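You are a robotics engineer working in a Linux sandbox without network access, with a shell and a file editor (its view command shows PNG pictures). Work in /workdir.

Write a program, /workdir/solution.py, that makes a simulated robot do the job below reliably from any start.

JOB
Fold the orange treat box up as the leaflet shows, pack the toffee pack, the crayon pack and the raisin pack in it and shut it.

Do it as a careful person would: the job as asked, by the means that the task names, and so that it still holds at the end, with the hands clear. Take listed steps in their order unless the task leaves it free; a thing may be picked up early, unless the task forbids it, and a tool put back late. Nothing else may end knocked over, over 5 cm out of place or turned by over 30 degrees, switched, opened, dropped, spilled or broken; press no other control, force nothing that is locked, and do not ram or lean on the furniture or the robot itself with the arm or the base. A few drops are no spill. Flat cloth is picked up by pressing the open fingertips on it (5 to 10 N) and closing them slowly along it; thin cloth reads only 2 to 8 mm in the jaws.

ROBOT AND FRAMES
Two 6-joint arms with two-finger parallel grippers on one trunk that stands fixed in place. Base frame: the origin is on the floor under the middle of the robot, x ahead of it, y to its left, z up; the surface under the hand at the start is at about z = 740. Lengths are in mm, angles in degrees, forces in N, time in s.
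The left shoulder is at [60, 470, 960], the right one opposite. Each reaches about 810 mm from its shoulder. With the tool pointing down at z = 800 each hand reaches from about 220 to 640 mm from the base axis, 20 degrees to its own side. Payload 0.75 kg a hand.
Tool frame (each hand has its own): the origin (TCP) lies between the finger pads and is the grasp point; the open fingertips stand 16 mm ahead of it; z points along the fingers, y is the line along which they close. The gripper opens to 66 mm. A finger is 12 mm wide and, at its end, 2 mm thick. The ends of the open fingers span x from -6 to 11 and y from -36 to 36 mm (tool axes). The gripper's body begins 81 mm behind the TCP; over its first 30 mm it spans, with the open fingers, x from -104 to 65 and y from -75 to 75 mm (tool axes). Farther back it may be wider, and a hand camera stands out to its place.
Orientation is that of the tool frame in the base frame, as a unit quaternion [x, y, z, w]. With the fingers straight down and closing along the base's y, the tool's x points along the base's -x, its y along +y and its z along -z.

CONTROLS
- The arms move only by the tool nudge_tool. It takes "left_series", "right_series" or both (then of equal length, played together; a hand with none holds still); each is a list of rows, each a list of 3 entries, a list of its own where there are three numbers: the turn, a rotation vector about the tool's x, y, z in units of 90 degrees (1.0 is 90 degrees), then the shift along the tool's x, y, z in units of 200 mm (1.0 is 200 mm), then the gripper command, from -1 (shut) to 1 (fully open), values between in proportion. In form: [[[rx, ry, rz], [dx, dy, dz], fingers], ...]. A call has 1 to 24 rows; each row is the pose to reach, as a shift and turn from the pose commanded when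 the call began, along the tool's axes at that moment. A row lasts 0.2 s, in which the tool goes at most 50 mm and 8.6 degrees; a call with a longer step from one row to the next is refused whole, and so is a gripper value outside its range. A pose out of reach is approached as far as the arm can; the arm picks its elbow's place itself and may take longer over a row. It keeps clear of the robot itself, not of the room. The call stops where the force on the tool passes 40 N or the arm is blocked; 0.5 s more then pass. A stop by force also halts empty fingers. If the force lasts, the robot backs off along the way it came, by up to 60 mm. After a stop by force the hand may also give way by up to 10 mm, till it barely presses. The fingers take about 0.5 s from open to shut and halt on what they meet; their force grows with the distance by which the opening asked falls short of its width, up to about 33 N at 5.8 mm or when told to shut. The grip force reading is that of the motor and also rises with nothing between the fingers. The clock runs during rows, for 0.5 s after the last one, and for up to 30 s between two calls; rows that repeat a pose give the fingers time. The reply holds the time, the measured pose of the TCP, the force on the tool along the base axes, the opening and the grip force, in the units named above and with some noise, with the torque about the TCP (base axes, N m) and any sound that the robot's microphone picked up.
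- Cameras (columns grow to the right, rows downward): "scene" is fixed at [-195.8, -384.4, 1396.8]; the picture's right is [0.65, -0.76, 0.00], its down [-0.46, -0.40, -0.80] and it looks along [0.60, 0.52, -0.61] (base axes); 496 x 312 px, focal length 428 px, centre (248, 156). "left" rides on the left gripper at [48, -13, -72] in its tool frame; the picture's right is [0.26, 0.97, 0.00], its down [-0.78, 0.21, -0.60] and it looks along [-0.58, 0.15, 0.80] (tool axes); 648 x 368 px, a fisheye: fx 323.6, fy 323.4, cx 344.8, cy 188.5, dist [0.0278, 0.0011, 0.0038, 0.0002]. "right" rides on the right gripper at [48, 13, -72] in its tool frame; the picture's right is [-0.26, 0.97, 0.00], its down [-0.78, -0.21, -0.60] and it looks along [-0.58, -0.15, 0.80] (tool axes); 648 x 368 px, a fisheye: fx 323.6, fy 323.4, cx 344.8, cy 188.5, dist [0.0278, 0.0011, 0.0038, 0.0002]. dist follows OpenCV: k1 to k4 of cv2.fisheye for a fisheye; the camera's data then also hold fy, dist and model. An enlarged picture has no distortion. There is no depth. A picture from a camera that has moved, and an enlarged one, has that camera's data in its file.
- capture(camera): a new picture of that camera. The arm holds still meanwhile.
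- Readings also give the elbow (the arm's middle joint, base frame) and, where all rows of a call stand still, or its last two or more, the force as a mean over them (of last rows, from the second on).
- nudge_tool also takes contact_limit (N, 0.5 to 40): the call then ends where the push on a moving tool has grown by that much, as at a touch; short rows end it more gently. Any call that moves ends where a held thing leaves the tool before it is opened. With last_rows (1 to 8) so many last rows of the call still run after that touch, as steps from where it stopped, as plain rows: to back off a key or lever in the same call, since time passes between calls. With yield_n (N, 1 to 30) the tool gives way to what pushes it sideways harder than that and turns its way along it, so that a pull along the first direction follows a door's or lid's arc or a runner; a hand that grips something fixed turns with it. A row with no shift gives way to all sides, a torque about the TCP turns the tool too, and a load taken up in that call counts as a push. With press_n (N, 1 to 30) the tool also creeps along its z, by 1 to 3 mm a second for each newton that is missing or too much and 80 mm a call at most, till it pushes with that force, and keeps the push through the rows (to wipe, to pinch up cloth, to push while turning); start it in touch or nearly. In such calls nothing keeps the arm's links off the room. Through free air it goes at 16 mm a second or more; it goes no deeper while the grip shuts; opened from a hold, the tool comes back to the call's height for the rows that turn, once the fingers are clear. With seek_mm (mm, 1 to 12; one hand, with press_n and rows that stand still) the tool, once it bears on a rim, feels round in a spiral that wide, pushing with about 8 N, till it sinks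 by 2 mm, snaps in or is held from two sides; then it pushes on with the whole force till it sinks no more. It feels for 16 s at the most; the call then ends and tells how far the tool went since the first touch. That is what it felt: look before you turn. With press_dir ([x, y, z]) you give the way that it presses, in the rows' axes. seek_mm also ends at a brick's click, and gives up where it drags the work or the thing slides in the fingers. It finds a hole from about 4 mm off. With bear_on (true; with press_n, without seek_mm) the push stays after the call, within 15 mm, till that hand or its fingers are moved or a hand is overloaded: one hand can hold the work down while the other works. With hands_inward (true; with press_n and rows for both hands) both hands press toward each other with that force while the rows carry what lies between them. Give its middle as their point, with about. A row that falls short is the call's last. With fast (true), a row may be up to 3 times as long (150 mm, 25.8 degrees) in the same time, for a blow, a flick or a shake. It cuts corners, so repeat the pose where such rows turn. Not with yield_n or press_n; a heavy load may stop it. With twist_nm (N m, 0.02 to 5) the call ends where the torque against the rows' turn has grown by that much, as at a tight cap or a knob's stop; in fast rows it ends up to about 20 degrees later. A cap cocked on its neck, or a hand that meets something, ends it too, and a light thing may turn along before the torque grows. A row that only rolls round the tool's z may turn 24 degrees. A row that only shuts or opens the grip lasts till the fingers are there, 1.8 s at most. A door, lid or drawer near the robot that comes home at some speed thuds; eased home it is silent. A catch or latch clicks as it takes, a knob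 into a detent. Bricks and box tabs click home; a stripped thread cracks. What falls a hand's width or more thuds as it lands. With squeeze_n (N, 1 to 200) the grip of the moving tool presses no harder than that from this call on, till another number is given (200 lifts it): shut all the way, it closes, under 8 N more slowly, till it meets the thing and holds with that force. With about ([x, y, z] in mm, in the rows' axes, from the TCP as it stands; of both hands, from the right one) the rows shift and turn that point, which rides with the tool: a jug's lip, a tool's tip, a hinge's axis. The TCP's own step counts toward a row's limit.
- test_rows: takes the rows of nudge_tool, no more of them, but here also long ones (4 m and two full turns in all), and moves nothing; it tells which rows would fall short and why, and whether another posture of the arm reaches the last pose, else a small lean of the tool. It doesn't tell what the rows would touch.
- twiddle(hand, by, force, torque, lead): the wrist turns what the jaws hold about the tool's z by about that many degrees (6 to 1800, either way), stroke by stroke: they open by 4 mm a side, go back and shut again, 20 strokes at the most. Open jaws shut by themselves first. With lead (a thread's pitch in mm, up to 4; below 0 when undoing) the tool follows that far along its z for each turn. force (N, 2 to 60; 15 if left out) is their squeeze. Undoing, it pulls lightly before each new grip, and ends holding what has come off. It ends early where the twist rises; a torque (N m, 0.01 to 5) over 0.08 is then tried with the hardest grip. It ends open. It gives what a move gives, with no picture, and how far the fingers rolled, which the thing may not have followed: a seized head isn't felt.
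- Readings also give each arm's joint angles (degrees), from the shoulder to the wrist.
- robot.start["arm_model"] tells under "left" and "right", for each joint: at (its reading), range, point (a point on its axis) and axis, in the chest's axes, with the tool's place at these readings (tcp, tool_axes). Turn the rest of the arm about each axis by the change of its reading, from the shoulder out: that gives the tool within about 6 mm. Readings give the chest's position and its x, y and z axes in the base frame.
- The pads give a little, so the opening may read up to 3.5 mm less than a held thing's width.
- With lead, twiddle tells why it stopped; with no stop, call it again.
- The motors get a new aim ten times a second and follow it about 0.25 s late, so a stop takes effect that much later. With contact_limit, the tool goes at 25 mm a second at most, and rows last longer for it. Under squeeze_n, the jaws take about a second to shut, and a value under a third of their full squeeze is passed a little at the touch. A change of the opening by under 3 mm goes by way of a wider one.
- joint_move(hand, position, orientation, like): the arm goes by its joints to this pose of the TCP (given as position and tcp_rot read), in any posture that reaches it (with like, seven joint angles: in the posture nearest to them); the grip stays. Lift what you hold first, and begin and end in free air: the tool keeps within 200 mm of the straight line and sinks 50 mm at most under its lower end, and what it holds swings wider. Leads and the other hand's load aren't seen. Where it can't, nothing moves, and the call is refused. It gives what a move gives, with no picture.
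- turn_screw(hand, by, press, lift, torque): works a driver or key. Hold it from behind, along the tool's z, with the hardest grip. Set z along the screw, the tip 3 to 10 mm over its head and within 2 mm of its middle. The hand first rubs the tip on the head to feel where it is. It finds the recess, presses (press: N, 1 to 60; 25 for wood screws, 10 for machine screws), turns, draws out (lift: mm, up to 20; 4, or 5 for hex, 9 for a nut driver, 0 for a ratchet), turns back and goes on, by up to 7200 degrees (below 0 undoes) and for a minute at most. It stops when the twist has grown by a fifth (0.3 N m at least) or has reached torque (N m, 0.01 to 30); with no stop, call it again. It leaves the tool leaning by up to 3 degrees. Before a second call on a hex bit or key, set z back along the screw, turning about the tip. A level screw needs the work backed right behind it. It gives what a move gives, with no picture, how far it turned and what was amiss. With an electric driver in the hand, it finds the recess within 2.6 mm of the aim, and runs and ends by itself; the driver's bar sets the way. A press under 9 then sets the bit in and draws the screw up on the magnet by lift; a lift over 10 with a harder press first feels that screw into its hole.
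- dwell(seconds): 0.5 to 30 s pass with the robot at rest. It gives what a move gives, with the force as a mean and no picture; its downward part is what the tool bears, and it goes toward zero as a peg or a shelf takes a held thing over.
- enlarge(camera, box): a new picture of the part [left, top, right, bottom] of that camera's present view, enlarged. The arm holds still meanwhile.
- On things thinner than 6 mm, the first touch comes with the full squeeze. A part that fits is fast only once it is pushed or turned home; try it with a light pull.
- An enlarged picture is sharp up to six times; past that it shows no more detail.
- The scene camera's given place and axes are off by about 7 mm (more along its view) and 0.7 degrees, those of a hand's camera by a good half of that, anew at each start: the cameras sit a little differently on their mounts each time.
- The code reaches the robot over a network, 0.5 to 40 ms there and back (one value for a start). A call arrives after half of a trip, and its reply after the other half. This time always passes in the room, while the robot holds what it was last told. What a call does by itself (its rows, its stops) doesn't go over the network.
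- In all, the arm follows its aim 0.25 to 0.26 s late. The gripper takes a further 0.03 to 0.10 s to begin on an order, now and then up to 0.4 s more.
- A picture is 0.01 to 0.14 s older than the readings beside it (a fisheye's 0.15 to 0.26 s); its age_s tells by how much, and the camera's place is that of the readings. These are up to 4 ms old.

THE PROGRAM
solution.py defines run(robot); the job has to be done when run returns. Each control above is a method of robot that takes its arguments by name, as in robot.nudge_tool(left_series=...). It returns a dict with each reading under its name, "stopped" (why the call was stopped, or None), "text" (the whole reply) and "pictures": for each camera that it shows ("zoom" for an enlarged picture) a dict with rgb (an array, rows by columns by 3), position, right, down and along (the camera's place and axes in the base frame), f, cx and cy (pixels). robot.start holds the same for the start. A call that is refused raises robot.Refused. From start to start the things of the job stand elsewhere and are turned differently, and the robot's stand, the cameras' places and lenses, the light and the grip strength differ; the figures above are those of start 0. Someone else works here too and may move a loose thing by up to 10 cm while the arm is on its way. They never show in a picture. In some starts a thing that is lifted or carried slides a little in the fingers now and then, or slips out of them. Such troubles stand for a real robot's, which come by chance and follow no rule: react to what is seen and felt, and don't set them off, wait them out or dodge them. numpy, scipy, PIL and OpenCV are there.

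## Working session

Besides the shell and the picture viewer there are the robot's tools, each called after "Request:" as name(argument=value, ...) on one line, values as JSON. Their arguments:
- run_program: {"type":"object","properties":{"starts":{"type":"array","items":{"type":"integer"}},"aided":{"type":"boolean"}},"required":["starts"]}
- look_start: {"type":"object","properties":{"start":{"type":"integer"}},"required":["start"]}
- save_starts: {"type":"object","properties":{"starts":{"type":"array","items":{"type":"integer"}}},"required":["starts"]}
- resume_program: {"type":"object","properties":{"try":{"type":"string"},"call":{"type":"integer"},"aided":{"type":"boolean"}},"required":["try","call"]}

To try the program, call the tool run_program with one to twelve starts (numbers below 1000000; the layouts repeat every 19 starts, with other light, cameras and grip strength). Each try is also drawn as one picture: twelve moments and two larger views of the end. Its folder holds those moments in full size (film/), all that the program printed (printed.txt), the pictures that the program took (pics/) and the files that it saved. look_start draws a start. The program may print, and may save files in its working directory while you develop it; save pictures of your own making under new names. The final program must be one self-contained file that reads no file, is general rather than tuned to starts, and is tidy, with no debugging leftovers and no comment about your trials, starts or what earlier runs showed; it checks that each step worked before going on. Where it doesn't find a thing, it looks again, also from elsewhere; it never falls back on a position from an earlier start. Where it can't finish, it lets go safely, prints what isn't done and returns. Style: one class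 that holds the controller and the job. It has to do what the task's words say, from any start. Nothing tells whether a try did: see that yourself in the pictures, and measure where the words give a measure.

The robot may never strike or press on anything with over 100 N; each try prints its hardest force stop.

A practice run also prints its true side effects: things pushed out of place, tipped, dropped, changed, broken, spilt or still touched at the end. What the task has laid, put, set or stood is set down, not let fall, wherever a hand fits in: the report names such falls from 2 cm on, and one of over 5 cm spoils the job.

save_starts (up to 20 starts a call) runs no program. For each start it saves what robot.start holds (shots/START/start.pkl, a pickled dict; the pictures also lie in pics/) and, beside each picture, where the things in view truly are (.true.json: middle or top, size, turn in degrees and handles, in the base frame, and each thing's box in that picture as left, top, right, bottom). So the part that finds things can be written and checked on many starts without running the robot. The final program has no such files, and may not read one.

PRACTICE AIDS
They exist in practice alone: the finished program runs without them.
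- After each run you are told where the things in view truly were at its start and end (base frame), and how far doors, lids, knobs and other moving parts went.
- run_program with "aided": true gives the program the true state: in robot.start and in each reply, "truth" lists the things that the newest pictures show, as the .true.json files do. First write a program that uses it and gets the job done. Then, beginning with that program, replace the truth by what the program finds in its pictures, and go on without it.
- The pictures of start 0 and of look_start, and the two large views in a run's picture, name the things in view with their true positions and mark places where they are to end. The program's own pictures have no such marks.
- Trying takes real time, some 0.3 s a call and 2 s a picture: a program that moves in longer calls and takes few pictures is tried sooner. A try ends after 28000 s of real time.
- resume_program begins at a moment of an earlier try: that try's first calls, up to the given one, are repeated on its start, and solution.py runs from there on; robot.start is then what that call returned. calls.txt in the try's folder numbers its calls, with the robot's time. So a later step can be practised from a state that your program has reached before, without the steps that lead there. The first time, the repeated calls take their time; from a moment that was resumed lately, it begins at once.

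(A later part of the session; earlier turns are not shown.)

```bash
cd /workdir; wc -l src/*.py dev.py mock.py; cat src/a_head.py
```

```text
  181 src/a_head.py
   64 src/b_box.py
  272 src/c_see.py
  128 src/d_poses.py
  253 src/m_ctrl.py
   99 src/n_look.py
  624 src/p_job.py
    4 src/z_run.py
   82 dev.py
   86 mock.py
 1793 total
"""Folds the roll-end treat box, packs three small packs into it and shuts it."""
import re
from functools import lru_cache
from itertools import product
from types import SimpleNamespace

import cv2
import numpy as np
from scipy import ndimage
from scipy.optimize import least_squares
from scipy.spatial.distance import cdist
from scipy.spatial.transform import Rotation

HANDS = ("left", "right")
SIDE = {"left": 1, "right": -1}
OTHER = {"left": "right", "right": "left"}
TABLE = 740.0
TIP = np.array([3.5, 0.0, 16.0])
FULL = 66.0
JOINTS = [0, 1, 3, 4, 5, 6]
JOINT_LOW = np.radians([-170, -100, 10, -172, -100, -173])
JOINT_HIGH = np.radians([170, 68, 174, 172, 122, 173])
# How far each joint trails its command after turning backward (row 0) and forward (row 1).
JOINT_LAG = np.radians([[0.16, 1.4, 0.6, 0.1, 0.25, 0.15], [-0.15, -0.6, -0.35, -0.25, -0.25, -0.1]])
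LAG_SPREAD = np.radians([0.2, 0.7, 0.5, 0.4, 0.3, 0.2])
JOINT_STIFFNESS = np.array([40.0, 230.0, 190.0, 9.0, 33.0, 9.0])
SOFT_JOINTS = np.array([1.0, 0.0, 0.0, 1.0, 1.0, 1.0])
# The hand behind its fingers, as (lowest corner, highest corner) in tool axes.
HAND_BLOCKS = np.array([
    [[-20, -75, -100], [22, 75, -73]], [[-40, -25, -135], [12, 25, -98]], [[-113, -22, -138], [-38, 22, -92]],
    [[20, -24, -92], [63, 24, -68]], [[-42, -42, -225], [42, 42, -135]]], float)
# An open finger near its end, as two cross sections (z, x from, x to, y from, y to) in tool axes.
FINGER = np.array([[16, -1.7, 8.2, 33, 35.2], [-4, -10.1, 11.7, 35.5, 45.4]])
X, Y, UP = np.eye(3)


class Setback(Exception):
    """A step of the job did not work out."""


def unit(v):
    v = np.asarray(v, float)
    return v / np.linalg.norm(v, axis=-1, keepdims=True)


def rot(v):
    """Rotation matrix of a rotation vector in radians."""
    angle = np.sqrt(v[0] ** 2 + v[1] ** 2 + v[2] ** 2)
    if angle < 1e-12:
        return np.eye(3)
    x, y, z = np.asarray(v) / angle
    k = np.array([[0, -z, y], [z, 0, -x], [-y, x, 0]])
    return np.eye(3) + np.sin(angle) * k + (1 - np.cos(angle)) * k @ k


def rotvec(matrix):
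    return Rotation.from_matrix(matrix).as_rotvec()


def turn(axis, degrees):
    return rot(unit(axis) * np.radians(degrees))


def heading(degrees):
    return np.array([np.cos(np.radians(degrees)), np.sin(np.radians(degrees)), 0.0])


def attitude(facing, lean=0.0, toward=0.0):
    """Tool axes: fingers down, hand camera facing that way, then fingers leant toward a heading."""
    down = np.diag([-1.0, 1.0, -1.0])
    return turn(heading(toward - 90), lean) @ turn(UP, facing) @ down


def make_arm(start, hand):
    model, chest = start["arm_model"][hand], np.array(start["chest position"])
    rest = np.radians(model["at"])[JOINTS]
    picture, tool = start["pictures"][hand], Rotation.from_quat(start[hand + "_tcp_rot"]).as_matrix()
    lens_axes = tool.T @ np.array([picture["right"], picture["down"], picture["along"]]).T
    return SimpleNamespace(
        rest=rest, points=np.array(model["point"])[JOINTS] + chest, axes=unit(np.array(model["axis"])[JOINTS]),
        tcp=np.array(model["tcp"]) + chest, frame=Rotation.from_matrix(np.array(model["tool_axes"]).T).as_matrix(),
        lens=tool.T @ (np.array(picture["position"]) - start[hand + "_position"]),
        lens_axes=Rotation.from_matrix(lens_axes).as_matrix(),
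        offset=np.zeros(6), mount=np.zeros(6), lag=JOINT_LAG.copy(),
        sent=rest.copy(), goal=rest.copy(), read=rest.copy(), width=FULL, push=np.zeros(3),
        lead=np.zeros(6), extra=np.zeros(6), astray=False)


def forward(arm, q):
    """Pose of the TCP at joint angles q, with the joints' points and axes."""
    frame, shift, points, axes = np.eye(3), np.zeros(3), [], []
    for axis, point, angle in zip(arm.axes, arm.points, q - arm.rest):
        points.append(frame @ point + shift)
        axes.append(frame @ axis)
        step = rot(axis * angle)
        shift = shift + frame @ (point - step @ point)
        frame = frame @ step
    return frame @ arm.tcp + shift, frame @ arm.frame, np.array(points), np.array(axes)


def inverse(arm, place, frame, q):
    """Joint angles near q for a pose of the TCP, or None."""
    q = q.copy()
    for _ in range(40):
        p, r, points, axes = forward(arm, q)
        miss = np.r_[place - p, rotvec(frame @ r.T)]
        if np.abs(miss[:3]).max() < 0.01 and np.abs(miss[3:]).max() < 1e-4:
            return q
        step = np.linalg.lstsq(np.vstack([np.cross(axes, p - points).T, axes.T]), miss, rcond=None)[0]
        q += step * min(1.0, 0.3 / np.abs(step).max())
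    return None


def camera_pose(arm, q, mount):
    """Place and axes of a hand's camera at true joint angles q, with its mount off by (mm, degrees)."""
    place, frame = forward(arm, q)[:2]
    return place + frame @ (arm.lens + mount[:3]), frame @ rot(np.radians(mount[3:])) @ arm.lens_axes


def deflection(arm, q, force):
    """How far the joints must be commanded beyond q for the fingertips to push with a force."""
    place, frame, points, axes = forward(arm, q + arm.offset)
    return np.cross(axes, place + frame @ TIP - points) @ force / 1000 / JOINT_STIFFNESS


def hand_blocks(width):
    """The hand with its fingers at an opening, as blocks in tool axes."""
    slices = [(-5, 11, 0, 7, 4, 16), (-11, 14, 1, 13, -12, 4), (-18, 18, 2, 19, -28, -12), (-27, 28, 4, 27, -73, -28)]
    fingers = [[[x0, min(ys), z0], [x1, max(ys), z1]] for x0, x1, y0, y1, z0, z1 in slices for side in (-1, 1)
               for ys in [(side * (width / 2 + y0), side * (width / 2 + y1))]]
    return np.r_[HAND_BLOCKS, fingers]


def block_points(blocks, spacing=14.0):
    """Points along the edges of blocks."""
    points = []
    for low, high in blocks:
        grid = np.stack(np.meshgrid(*(np.linspace(a, b, 2 + int((b - a) / spacing)) for a, b in zip(low, high))), -1)
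        points.append(grid[((grid == low) | (grid == high)).sum(-1) >= 2])
    return np.concatenate(points)


@lru_cache(maxsize=None)
def hand_hull(width):
    blocks = hand_blocks(width)
    return blocks, block_points(blocks)


def gap_to_blocks(points, blocks):
    beyond = np.maximum(blocks[:, 0] - points[:, None], points[:, None] - blocks[:, 1])
    return (np.linalg.norm(beyond.clip(0), axis=-1) + beyond.max(-1).clip(None, 0)).min()


def arm_shape(arm, q, width):
    """The hand's pose, its blocks, points on them and points along the forearm, at joint readings q."""
    place, frame, joints, _ = forward(arm, q + arm.offset)
    blocks, points = hand_hull(int(round(width)))
    return SimpleNamespace(place=place, frame=frame, blocks=blocks, points=points @ frame.T + place,
                           forearm=joints[4] + np.linspace(0, 1, 12)[:, None] * (joints[2] - joints[4]))


def gap_to_hand(shape, points):
    return gap_to_blocks((points - shape.place) @ shape.frame, shape.blocks)


def arm_gap(one, other):
    """The least distance between two hands and forearms."""
    return min(min(gap_to_hand(a, b.points), gap_to_hand(a, b.forearm) - 35) for a, b in ((one, other), (other, one)))


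def room_left(shape, edge):
    """How far a hand keeps from the robot's platform, the things along the table's far and left sides, and the
    cabinet beyond its right edge."""
    def outside(points):
        x, y, z = points.T
        corners = ((x - 160, z - 830), (440 - y, z - 885), (0.9 * (600 - x) + 0.4 * (z - TABLE),),
                   (438 - x, y - edge + 20, z - 880), (530 - x, y - edge + 45, z - 980))
        ball = np.linalg.norm(np.clip((570 - x, 295 - y, z - 776), 0, None), axis=0).min() - 37
        return min(ball, *(np.max(beyond, 0).min() for beyond in corners))
    return min(outside(shape.points), outside(shape.forearm) - 35)
```

```bash
cd /workdir; cat src/b_box.py src/d_poses.py
```

```text
# The box's own frame: origin under the middle of its floor, x toward the lid, y to the left, z up.
CARD = 3.0
# Each pack's size, and its colour as weights of a pixel's warmth and redness.
PACKS = {
    "crayon": SimpleNamespace(size=(30, 70, 17), tint=(-4.5, 0.0), warm=-1),
    "toffee": SimpleNamespace(size=(36, 62, 18), tint=(6.0, -11.0), warm=1),
    "raisin": SimpleNamespace(size=(34, 50, 18), tint=(-5.2, 7.5), warm=1)}


def both_sides(half):
    return half + [(x, -y) for x, y in half[::-1]]


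def box_panels():
    """Each panel of the flat blank: its parent, a point of its crease, the way out from there, its outline."""
    panels = {
        "floor": (None, (0, 0), (1, 0), both_sides([(-51.5, 83.2), (51.5, 83.2)])),
        "front": ("floor", (-51.5, 0), (-1, 0),
                  both_sides([(-89.5, 0.5), (-91, 5.5), (-95, 9.3), (-100, 10.7), (-100, 81.7), (-51.5, 81.7)])),
        "back": ("floor", (51.5, 0), (1, 0), both_sides([(51.5, 81.7), (100.5, 81.7)])),
        "lid": ("back", (100.5, 0), (1, 0), both_sides([(100.5, 73), (200.6, 73)])),
        "tuck": ("lid", (200.6, 0), (1, 0),
                 both_sides([(200.6, 68.2), (221, 68.2), (229, 67.5), (236, 63), (241, 56), (242.7, 46)]))}
    ear = [(98.5, 80), (96.5, 104), (81, 128.3), (57.5, 128.3), (54, 124.5), (54, 80)]
    for side, sign in zip(HANDS, (1, -1)):
        for name, parent, crease, outline in (
                ("back ear", "back", 80, ear), ("front ear", "front", 80, [(-x, y) for x, y in ear]),
                ("outer", "floor", 83.2, [(-52.7, 83.2), (-52.7, 132.2), (52.7, 132.2), (52.7, 83.2)]),
                ("top", side + " outer", 132.2, [(-52.7, 132.2), (-52.7, 134), (-48.7, 134), (-48.7, 139),
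                                                 (48.7, 139), (48.7, 134), (52.7, 134), (52.7, 132.2)]),
                ("inner", side + " top", 139, [(-48.7, 139), (-45.8, 187.5), (-9.7, 187.5), (-8, 190.5),
                                               (8, 190.5), (9.7, 187.5), (45.8, 187.5), (48.7, 139)]),
                ("wing", "lid", 72, [(102.5, 72), (104, 79), (109, 86), (118, 95), (130, 104), (145, 112.6),
                                     (179, 112.6), (194, 73.5), (194, 72)])):
            panels[side + " " + name] = (parent, (0, sign * crease), (0, sign), [(x, sign * y) for x, y in outline])
    return {name: SimpleNamespace(parent=parent, crease=np.r_[crease, CARD / 2], axis=np.cross(np.r_[out, 0.0], UP),
                                  outline=np.array(outline, float))
            for name, (parent, crease, out, outline) in panels.items()}


PANELS = box_panels()
HINGES = [name for name in PANELS if name != "floor"]
ENDS = {"back": 1, "front": -1}
TRAY = {"back": 84, "front": 84, **{name: 90 for name in HINGES if name.endswith(("ear", "outer", "top", "inner"))}}


def folded(angles):
    """For each panel, the turn and the shift that take points of the flat blank to where these folds put them."""
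    places = {None: (np.eye(3), np.zeros(3))}
    for name, panel in PANELS.items():
        frame, shift = places[panel.parent]
        step = rot(panel.axis * np.radians(angles.get(name, 0.0)))
        places[name] = frame @ step, shift + frame @ (panel.crease - step @ panel.crease)
    return places


def on_panel(angles, name, point):
    """Where a point of the flat blank is, on a panel folded by these angles."""
    frame, shift = folded(angles)[name]
    return frame @ np.asarray(point, float) + shift




# Where the hands wait, and where on the table the box stands for each part of the job, within both arms' reach.
PARKED = {"left": np.array([340.0, 310.0, 950.0]), "right": np.array([340.0, -230.0, 950.0])}
FOLDING_SPOT, PACKING_SPOT, RIGHT_WING_SPOT, CLOSING_SPOT = (362, 112), (360, 55), (368, -25), (382, 75)
# Poses (fingertips, facing, lean, toward) from which each hand's camera is calibrated on the flat blank.
SURVEY = {
    "left": [((370, 191, 898), 164, 43, 12), ((391, 151, 855), -55, 50, -73), ((303, 253, 893), -41, 46, -126),
             ((300, 150, 900), 0, 0, 0), ((490, 246, 855), 47, 42, -151), ((359, 80, 835), 24, 49, 46),
             ((504, 226, 863), 155, 38, -62)],
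    "right": [((292, 36, 876), -37, 30, -9), ((323, 107, 909), -36, 38, 87), ((300, -20, 880), 20, 20, 40),
              ((348, -45, 867), 88, 43, 1), ((340, -32, 845), 103, 34, -53), ((334, -118, 857), 62, 50, 114),
              ((493, -56, 864), 108, 48, 111)]}
# Poses from which the right hand looks for the packs.
SEARCH = [((300, -100, 960), 0, 10, 180), ((400, -90, 960), 0, 0, 0), ((330, 10, 960), 0, 10, 45),
          ((330, -190, 940), 0, 0, 0), ((430, 60, 960), 20, 20, 70)]
# Poses in the box's frame from which a hand looks at the box.
LOOKS = {
    "left": {"top": ((-60, 60, 150), 0, 0, 0), "ears": ((-60, 120, 140), 0, 0, 0), "side": ((15, 130, 190), -90, 12, -90),
             "front": ((-70, 40, 190), 0, 10, 0)},
    "right": {"top": ((-60, -70, 150), 0, 15, 45), "side": ((15, -130, 190), 90, 15, 90),
              "front": ((-70, -20, 190), 0, 15, 20)}}
WATCH = (0, 170, 190), attitude(-90, 20, -90), FULL
EAR_ATTITUDES = {("left", "back"): (175, 44, -63), ("left", "front"): (167, 41, -116),
                 ("right", "back"): (-21, 28, 32), ("right", "front"): (-38, 24, 94)}
PACKING_LEAN = 28
# The y along which a pack is carried past the lid and the cabinet, and how high above the table.
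LANE, CARRY = -148.0, 30.0


def sin_cos(degrees):
    return np.sin(np.radians(degrees)), np.cos(np.radians(degrees))


def swung(out, normal, degrees):
    """The way out from a crease and the inward normal of a flap that is folded up from a panel."""
    sin, cos = sin_cos(degrees)
    return out * cos + normal * sin, normal * cos - out * sin


def stand_off(normal, frame):
    """How far the middle of the shut fingertips stays from the middle of a card that they touch."""
    return CARD / 2 + 5.5 * abs(normal @ frame[:, 0]) + 2 * abs(normal @ frame[:, 1])


def pinch_pose(x, y, z, tilt, span, width):
    """One fingertip on a wall beside its left ear, the other farther out and raised by the tilt."""
    return np.array([x, y, z]) + turn(X, tilt) @ Y * span / 2, attitude(0, tilt, 90), width


def crank_pose(end, angle):
    """The fingers on the left ear of the back (end 1) or front wall (end -1), rolled along with the wall."""
    out, normal = swung(end * X, UP, angle)
    lean = np.interp(angle, (0, 60, 120, 170), (45, 38, 38, 45))
    fingers = attitude(0, lean, np.interp(angle, (60, 140), (-90, -90 if end > 0 else -104)))[:, 2]
    along, closing = swung(Y, normal, np.degrees(np.arctan(fingers @ normal / (fingers @ Y))))
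    frame = np.c_[np.cross(closing, fingers), closing, fingers]
    frame = frame * (-1, -1, 1) if frame[:, 0] @ out < 0 else frame
    return np.array([end * 51.5, 80, CARD / 2]) + 25 * out + 29 * along + 12 * fingers, frame


def ear_point(end, side, wall, angle, frame, gap=0.0):
    """The shut fingertips behind an ear that is folded by this angle."""
    out, normal = swung(end * X, UP, wall)
    along, inward = swung(side * Y, normal, angle)
    point = np.array([end * 51.5, side * 80, CARD / 2]) + 11 * out + 33 * along - inward * (stand_off(inward, frame) + gap)
    return np.maximum(point, (-np.inf, -np.inf, 16))


def roll_pose(side, y, z, width=0.0, tilt=10.0):
    """The inner fingertip at this place across a side flap, the other one outside it."""
    lean = np.interp(tilt, (10, 18), (30, 0))
    frame = turn(X, -side * tilt) @ attitude(0, lean, 0)
    point = np.array([0, side * y, z + 5.2 * sin_cos(lean)[0]])
    return point + frame[:, 1] * np.sign(frame[1, 1]) * side * width / 2, frame, width


def flap_edge_pose(side, angle, past, below, width=0.0, tilt=18.0):
    """The inner fingertip against the end of a side flap that is raised by this angle."""
    sin, cos = sin_cos(angle)
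    return roll_pose(side, 85.2 + 107 * cos - past, CARD / 2 + 107 * sin - below, width, tilt)


def lid_axes(slope, back):
    """The lid's crease, the way out along it and its inward normal, with the lid this far forward of upright."""
    return np.array([51.5, 0, CARD / 2]) + 49 * swung(X, UP, back)[0], *swung(UP, -X, slope)


def wing_pose(side, angle, slope, back):
    """The fingers on a lid wing from above, rolled along with it."""
    crease, out, normal = lid_axes(slope, back)
    along = swung(side * Y, normal, angle)[0]
    fingers, across = swung(-out, -along, np.interp(angle, (0, 50, 110, 150), (15, 15, 28, 25)))
    return crease + side * 72 * Y + 62 * out + 29 * along, np.c_[-across, np.cross(across, fingers), fingers]


def tuck_pose(angle, slope, back, slant=8.0):
    """The fingers on the tuck flap from its left end, rolled along with it."""
    crease, out, normal = lid_axes(slope, back)
    along = swung(out, normal, angle)[0]
    fingers, across = swung(-Y, -along, slant)
    return crease + 100 * out + 55 * Y + 22 * along, np.c_[-across, np.cross(across, fingers), fingers]


def tuck_touch(slope, angle, back, gap=0.0):
    """The shut fingertips on the outside of the tuck flap."""
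    frame = attitude(90, np.interp(slope + angle, (80, 100), (24, 36)), 0)
    crease, out, normal = lid_axes(slope, back)
    along, inward = swung(out, normal, angle)
    return crease - 15 * Y + 100 * out + 22 * along - inward * (stand_off(inward, frame) + gap), frame, 0.0


def tuck_straddle(slope, angle, shift, width=None, reach=27.0):
    """The lower fingertip on the outside of the tuck flap; without a width, the upper one is on the lid."""
    lean = np.clip(np.interp(slope + angle, (100, 160), (36, 48)) + max(slope - 58, 0) / 4, 30, 52)
    closing = swung(X, UP, lean)[0]
    crease, out, normal = lid_axes(slope, 92)
    along, inward = swung(out, normal, angle)
    point = 100 * out + reach * along - inward * CARD / 2
    width = -(point @ normal + CARD / 2) / (closing @ normal) if width is None else width
    return crease + (shift, -12, 0) + point + closing * width / 2, attitude(90, lean, 0), width


def lid_touch(slope, shift, gap):
    """The shut fingertips on the outside of the lid."""
    frame = attitude(0, 8, -90)
    crease, out, normal = lid_axes(slope, 84)
    return crease + (shift, 38, 0) + 52 * out - normal * (stand_off(normal, frame) + gap), frame, 0.0
```

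```bash
cd /workdir; cat src/m_ctrl.py src/n_look.py
```

```text
class BoxPacker:
    """Drives both arms and does the job."""

    def __init__(self, robot):
        self.robot = robot
        self.reply = robot.start
        self.arms = {hand: make_arm(robot.start, hand) for hand in HANDS}
        self.options, self.clicks, self.edge = {}, 0, -220.0
        self.origin, self.axes, self.angles = np.array([360.0, 125.0, TABLE]), np.eye(3), dict.fromkeys(HINGES, 0.0)
        self.packs, self.packed, self.carried, self.holding, self.view = {}, {}, None, {}, None

    # ------------------------------------------------------------------ arms

    def pose(self, hand, aimed=False):
        """Where the middle of the fingertips is (or is aimed), and the tool axes, in the base frame."""
        arm = self.arms[hand]
        place, frame = forward(arm, (arm.goal if aimed else arm.read) + arm.offset)[:2]
        return place + frame @ TIP, frame

    def joints_for(self, hand, tip, frame, near=None):
        """Joint readings that put the fingertips at a pose, or None where it is out of reach."""
        arm = self.arms[hand]
        q = inverse(arm, tip - frame @ TIP, frame, (arm.goal if near is None else near) + arm.offset)
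        if q is None or np.any(q - arm.offset < JOINT_LOW) or np.any(q - arm.offset > JOINT_HIGH):
            return None
        return q - arm.offset

    def take_reply(self, reply):
        self.reply = reply
        self.clicks += bool(re.search(r"heard:.*click", reply["text"]))
        for hand, arm in self.arms.items():
            angles = np.radians(reply[hand + "_joint angles"])[JOINTS]
            frame = Rotation.from_quat(reply[hand + "_tcp_rot"]).as_matrix()
            q = inverse(arm, np.array(reply[hand + "_position"]), frame, angles)
            arm.read = angles if q is None else q

    def send(self, tracks):
        """Plays, for each hand, an equally long list of (joint command, opening)."""
        count = len(next(iter(tracks.values())))
        before = {hand: self.arms[hand].sent for hand in tracks}
        rows = []
        for k in range(count):
            parts = 1
            for hand, track in tracks.items():
                a, b = (forward(self.arms[hand], q) for q in (before[hand], track[k][0]))
                size = max(np.linalg.norm(a[0] - b[0]) / 46, np.linalg.norm(rotvec(a[1].T @ b[1])) / 0.14)
                parts = max(parts, int(np.ceil(size)))
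            for part in range(1, parts + 1):
                rows.append({hand: (before[hand] + (track[k][0] - before[hand]) * part / parts, track[k][1])
                             for hand, track in tracks.items()})
            before = {hand: track[k][0] for hand, track in tracks.items()}
        for first in range(0, len(rows), 24):
            batch, series = rows[first:first + 24], {}
            for hand in tracks:
                arm = self.arms[hand]
                p0, r0 = forward(arm, arm.sent)[:2]
                series[hand + "_series"] = [
                    [(rotvec(r0.T @ r) / (np.pi / 2)).tolist(), (r0.T @ (p - p0) / 200).tolist(), 2 * width / FULL - 1]
                    for (p, r, _, _), width in ((forward(arm, row[hand][0]), row[hand][1]) for row in batch)]
            try:
                self.take_reply(self.robot.nudge_tool(**series, **self.options))
            except self.robot.Refused as refusal:
                for hand in tracks:
                    self.arms[hand].goal = self.arms[hand].read.copy()
                raise Setback("a move was refused: %s" % refusal)
            self.options = {}
            stopped = self.reply["stopped"] or ("out of reach" if "out of reach" in self.reply["text"] else "")
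            for hand in tracks:
                arm = self.arms[hand]
                arm.sent, arm.width = batch[-1][hand]
                if stopped:
                    arm.sent, arm.astray = arm.read.copy(), True
            if "left the tool" in stopped:
                done = first + int(re.search(r"row (\d+)", stopped).group(1)) - 1
                return self.send({hand: [row[hand] for row in rows[done:]] for hand in tracks})
            if stopped:
                for hand in tracks:
                    self.arms[hand].goal = self.arms[hand].read.copy()
                raise Setback("a move was cut short: " + stopped)

    def follow(self, paths, hold=0, free=True):
        """Follows lists of (joint readings, opening), leading each joint by what friction holds it back."""
        count = max(len(path) for path in paths.values()) + hold
        tracks, runs = {}, {}
        for hand, path in paths.items():
            arm = self.arms[hand]
            at, command, run, track = arm.read.copy(), arm.sent - arm.lead, np.zeros(6), []
            for k in range(count):
                q, width = path[min(k, len(path) - 1)]
                step = q - at
                moves = np.abs(step) > np.radians(0.03)
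                command = np.where(moves, q - np.where(step > 0, arm.lag[1], arm.lag[0]), command)
                run = np.where(moves, np.where(run * step > 0, run + step, step), run)
                at = np.where(moves, q, at)
                arm.lead = arm.extra + (deflection(arm, q, arm.push) if arm.push.any() else 0)
                track.append((command + arm.lead, width))
            arm.goal, tracks[hand], runs[hand] = path[-1][0], track, run
        self.send(tracks)
        if free and hold:
            for hand, run in runs.items():
                arm = self.arms[hand]
                if arm.astray and np.abs(run).min() > np.radians(1.0):
                    arm.sent, arm.astray = arm.read - np.where(run > 0, arm.lag[1], arm.lag[0]), False
                for j in np.flatnonzero(np.abs(run) > np.radians(0.1)):
                    side = int(run[j] > 0)
                    arm.lag[side, j] += 0.6 * (arm.read[j] - arm.sent[j] - arm.lag[side, j])
                arm.lag = np.clip(arm.lag, JOINT_LAG - LAG_SPREAD, JOINT_LAG + LAG_SPREAD)

    def plan(self, hand, poses, step=8.0):
        """Joint path along straight lines through poses (tip, frame, opening) of the base frame."""
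        arm = self.arms[hand]
        tip, frame = self.pose(hand, aimed=True)
        q, width, path = arm.goal, arm.width, []
        for to_tip, to_frame, to_width in poses:
            to_width = width if to_width is None else to_width
            twist = rotvec(frame.T @ to_frame)
            parts = int(max(1, np.ceil(np.linalg.norm(to_tip - tip) / step),
                            np.ceil(np.degrees(np.linalg.norm(twist)) / min(7.0, step / 2))))
            for t in np.arange(1, parts + 1) / parts:
                q = self.joints_for(hand, tip + (to_tip - tip) * t, frame @ rot(twist * t), q)
                if q is None:
                    raise Setback("the %s hand cannot reach %s" % (hand, np.round(to_tip)))
                path.append((q, width + (to_width - width) * t))
            tip, frame, width = to_tip, to_frame, to_width
        return path

    def settle(self, hands, within=0.8, tries=3):
        """Corrects hands in free air until their fingertips are where they are aimed."""
        for _ in range(tries):
            late = [hand for hand in hands
                    if np.linalg.norm(self.pose(hand)[0] - self.pose(hand, aimed=True)[0]) > within]
            if not late:
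                return
            self.follow({hand: [(self.arms[hand].goal, self.arms[hand].width)] for hand in late}, hold=1)

    def insist(self, hands, tries=2):
        """Leans harder on what holds the hands back from where they are aimed."""
        for _ in range(tries):
            for hand in hands:
                arm = self.arms[hand]
                arm.extra = np.clip(arm.extra + (arm.goal - arm.read) * SOFT_JOINTS, -0.14, 0.14)
            self.follow({hand: [(self.arms[hand].goal, self.arms[hand].width)] for hand in hands}, hold=1, free=False)

    def posture(self, hand, tip, frame):
        """Joint readings for a pose with the wrist not flipped, or None."""
        arm = self.arms[hand]
        for roll, twist in ((0, 0), (1.4, 0), (-1.4, 0), (0, 2), (0, -2), (1.4, 2), (1.4, -2), (-1.4, 2), (-1.4, -2)):
            q = inverse(arm, tip - frame @ TIP, frame, np.array([arm.rest[0], 0.6, 1.6, roll, 1.0, twist]))
            if q is not None:
                q = (q - arm.offset + np.pi) % (2 * np.pi) - np.pi
                if q[4] > 0 and np.all(q > JOINT_LOW) and np.all(q < JOINT_HIGH):
                    return q
        return None

    def clear_way(self, hand, goal, width, margin):
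        """Joint readings to pass through, up to the goal, that keep clear of the box, the room and the other arm."""
        arm, other = self.arms[hand], self.arms[OTHER[hand]]
        other, box = arm_shape(other, other.goal, other.width), self.to_base(box_points(self.angles))

        def clearance(q):
            shape = arm_shape(arm, q, width)
            return min(arm_gap(shape, other) - 4, room_left(shape, self.edge) - 8, gap_to_hand(shape, box) - margin,
                       shape.points[:, 2].min() - TABLE - 15 - margin)

        def lifted(q):
            place, frame = forward(arm, q + arm.offset)[:2]
            return [self.joints_for(hand, place + frame @ TIP + np.array(shift) * (1, SIDE[hand], 1), frame, q)
                    for shift in ((0, 0, 60), (0, 70, 40), (0, 80, 120))]

        @lru_cache(maxsize=None)
        def leg(first, last):
            count = 3 + int(np.abs(stops[last] - stops[first]).max() / 0.12)
            return min(clearance(q) for q in np.linspace(stops[first], stops[last], count))

        stops = [arm.goal, goal, self.posture(hand, PARKED[hand], attitude(0))] + lifted(arm.goal) + lifted(goal)
        ways = [(0, *out, *hub, *back, 1) for out in ((), (3,), (4,), (5,)) for hub in ((), (2,))
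                for back in ((), (6,), (7,), (8,))]
        ways = [list(zip(way, way[1:])) for way in ways if all(stops[k] is not None for k in way)]
        ways.sort(key=lambda way: sum(np.abs(stops[a] - stops[b]).max() + 0.1 for a, b in way))
        enough = min(16.0, clearance(arm.goal) - 2, clearance(goal) - 2)
        chosen = next((way for way in ways if all(leg(*pair) >= enough for pair in way)), None)
        chosen = chosen or max(ways, key=lambda way: min(leg(*pair) for pair in way))
        return [stops[last] for _, last in chosen]

    def travel(self, hand, tip, frame, width=None, hold=0, margin=0.0):
        """Goes by the joints, through free air, to a pose of the base frame."""
        arm = self.arms[hand]
        goal = self.posture(hand, np.asarray(tip, float), frame)
        if goal is None:
            raise Setback("the %s hand cannot reach %s" % (hand, np.round(tip)))
        width = arm.width if width is None else width
        if np.abs(goal - arm.goal).max() < 0.02 and width == arm.width:
            return
        path, at = [], arm.goal
        for stop in self.clear_way(hand, goal, max(width, self.reply[hand + "_grip_width"]), margin):
            path += [(q, width) for q in np.linspace(at, stop, 2 + int(np.abs(stop - at).max() / 0.13))[1:]]
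            at = stop
        self.follow({hand: path}, hold=hold)

    def approach(self, hand, point, frame, width=None, **options):
        """Travels to a pose of the box's frame."""
        self.travel(hand, self.to_base(point), self.axes @ frame, width, **options)

    def park(self, hand):
        self.travel(hand, PARKED[hand], attitude(0), FULL)

    def press(self, hand, force):
        """Bears down on what the fingertips touch, without sliding, until the hand is moved again."""
        arm = self.arms[hand]
        lead = deflection(arm, arm.read, -force * UP)
        slack = (arm.lag[0] - arm.lag[1]) / 2
        command = arm.read - arm.lag.mean(0) + lead + np.clip(lead, -slack, slack)
        arm.goal = arm.read.copy()
        self.send({hand: [(arm.sent + (command - arm.sent) * t, arm.width) for t in (0.5, 1.0)]})

    def bear(self, hand, force):
        """Has a hand bear down with this force on top of its next moves."""
        self.arms[hand].push = -force * UP

    def squeeze(self, force):
        """Limits the grip of the hand that moves next."""
        self.options = {"squeeze_n": force}

    def wait(self, seconds):
        self.take_reply(self.robot.dwell(seconds=seconds))

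    def to_base(self, points):
        return self.origin + np.asarray(points, float) @ self.axes.T

    def to_box(self, point):
        return (np.asarray(point, float) - self.origin) @ self.axes

    def go(self, step=8.0, hold=0, free=False, exact=False, **routes):
        """Moves hands together through waypoints (point, frame, opening) given in the box's frame."""
        paths = {}
        for hand, route in routes.items():
            frame, poses = self.pose(hand, aimed=True)[1], []
            for point, *more in route:
                frame = self.axes @ more[0] if more and more[0] is not None else frame
                poses.append((self.to_base(point), frame, more[1] if len(more) > 1 else None))
            paths[hand] = self.plan(hand, poses, step)
        self.follow(paths, hold=max(hold, int(exact)), free=free or exact)
        if exact:
            self.settle(list(routes))

    def move(self, hand, *route, **options):
        self.go(**options, **{hand: route})

    def tip(self, hand):
        """Where a hand's fingertips are, in the box's frame."""
        return self.to_box(self.pose(hand)[0])

    # ------------------------------------------------------------------ looking

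    def snap(self, hand):
        """A picture from a hand's camera, placed by the arm's calibration."""
        arm = self.arms[hand]
        picture = self.robot.capture(camera=hand)["pictures"][hand]
        return make_view(picture, *camera_pose(arm, arm.read + arm.offset, arm.mount))

    def box_pose(self):
        return np.r_[self.origin[:2], np.degrees(np.arctan2(self.axes[1, 0], self.axes[0, 0]))]

    def put_box(self, x, y, degrees=0.0, z=TABLE):
        self.origin, self.axes = np.array([x, y, z], float), turn(UP, degrees)

    def calibrate(self):
        """Finds the flat blank, and from pictures of it how far the arms and cameras are from where they read."""
        sightings, mounts, blank = [], {}, self.box_pose()
        for hand in HANDS:
            self.park(OTHER[hand])
            views = []
            for tip, *angles in SURVEY[hand]:
                self.travel(hand, tip, attitude(*angles), FULL, hold=2, margin=25.0)
                views.append(self.snap(hand))
                fit = locate_camera(views[-1], blank)
                for degrees in (-25, 25):
                    if fit.share < 0.8:
                        fit = max(fit, locate_camera(views[-1], blank + (0, 0, degrees)), key=lambda fit: fit.share * fit.good)
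                if fit.share >= 0.8 and fit.good >= 60:
                    sightings.append((hand, self.arms[hand].read.copy(), fit))
                    blank = (blank + fit.blank) / 2 if len(sightings) > 1 else fit.blank
            mounts[hand] = locate_mount(self.arms[hand], views)
            if sum(seen == hand for seen, _, _ in sightings) < 4 or mounts[hand].good < 100:
                raise Setback("the %s hand's camera does not see enough of the flat box" % hand)
        blank, errors, misses = calibrate_arms(self.arms, sightings, mounts, blank)
        self.put_box(*blank)
        if np.sort(misses)[-2] > 5 or misses.max() > 12:
            raise Setback("the pictures of the flat box do not agree")
        for hand, arm in self.arms.items():
            arm.offset, arm.mount = np.radians(errors[hand][:6]), errors[hand][6:]

    def fit_box(self, views, loose):
        """Fits the box's pose and folds to pictures; the loose folds may be far from what is expected."""
        def model(values):
            return placed(box_faces(dict(zip(HINGES, values[4:]))), *values[:4])

        def draw(values):
            faces = model(values)
            return [pixel_loops(view, faces) for view in views]

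        guess = np.r_[self.box_pose(), TABLE, [self.angles[name] for name in HINGES]]
        spread = np.r_[20.0, 20.0, 10.0, 1.0, [25.0 if name in loose else 3.0 for name in HINGES]]
        evidences = [card_evidence(view) for view in views]
        fit = fit_outline(evidences, draw, guess, spread, guess, (16, 10, 6, 4, 3))
        if fit.share < 0.95:
            firm = fit_outline(evidences, draw, guess, np.r_[spread[:4], np.full(len(HINGES), 2.0)], guess, (16, 8, 4, 3))
            fit = max(fit, firm, key=lambda fit: fit.good * fit.share)
        if fit.share < 0.93:
            free = np.eye(len(guess))[spread > 5]
            rough = climb(list(zip(views, evidences)), lambda change: model(guess + change @ free), np.zeros(len(free)),
                          free @ spread * 2, (0.8, 0.4, 0.2, 0.08))
            start = guess + rough @ free
            second = fit_outline(evidences, draw, np.r_[start[:3], guess[3:]], spread, start, (10, 6, 4, 3))
            fit = max(fit, second, key=lambda fit: fit.good * fit.share)
        return fit

    def look(self, hand, pose=None, expect=None):
        """Looks at the box, from elsewhere too if need be, and updates its pose and folds."""
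        self.angles.update(expect or {})
        loose = set(expect or ())
        for name in [pose] + [name for name in LOOKS[hand] if name != pose]:
            if name:
                point, *angles = LOOKS[hand][name]
                self.approach(hand, point, attitude(*angles), FULL, hold=2)
            self.view = self.snap(hand)
            fit = self.fit_box([self.view], loose)
            if fit.share > 0.7 and fit.good > 60:
                self.put_box(*fit.values[:4])
                self.angles = dict(zip(HINGES, fit.values[4:]))
                return
            loose = set(HINGES)
        raise Setback("the box is not to be made out")

    def find_packs(self, names):
        """Looks over the table until all these packs are found."""
        missing = set(names)
        for tip, *angles in SEARCH:
            self.travel("right", tip, attitude(*angles), FULL, hold=2)
            view = self.snap("right")
            if tip == SEARCH[0][0]:
                self.edge = min(table_edge(view) or self.edge, -215.0)
            for name in sorted(missing):
                fit = locate_pack(view, name)
                if fit and fit.share > 0.6 and fit.good > 70:
                    self.packs[name] = fit
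                    missing.remove(name)
            if not missing:
                return
        raise Setback("the %s pack is not to be seen" % " and the ".join(sorted(missing)))
```

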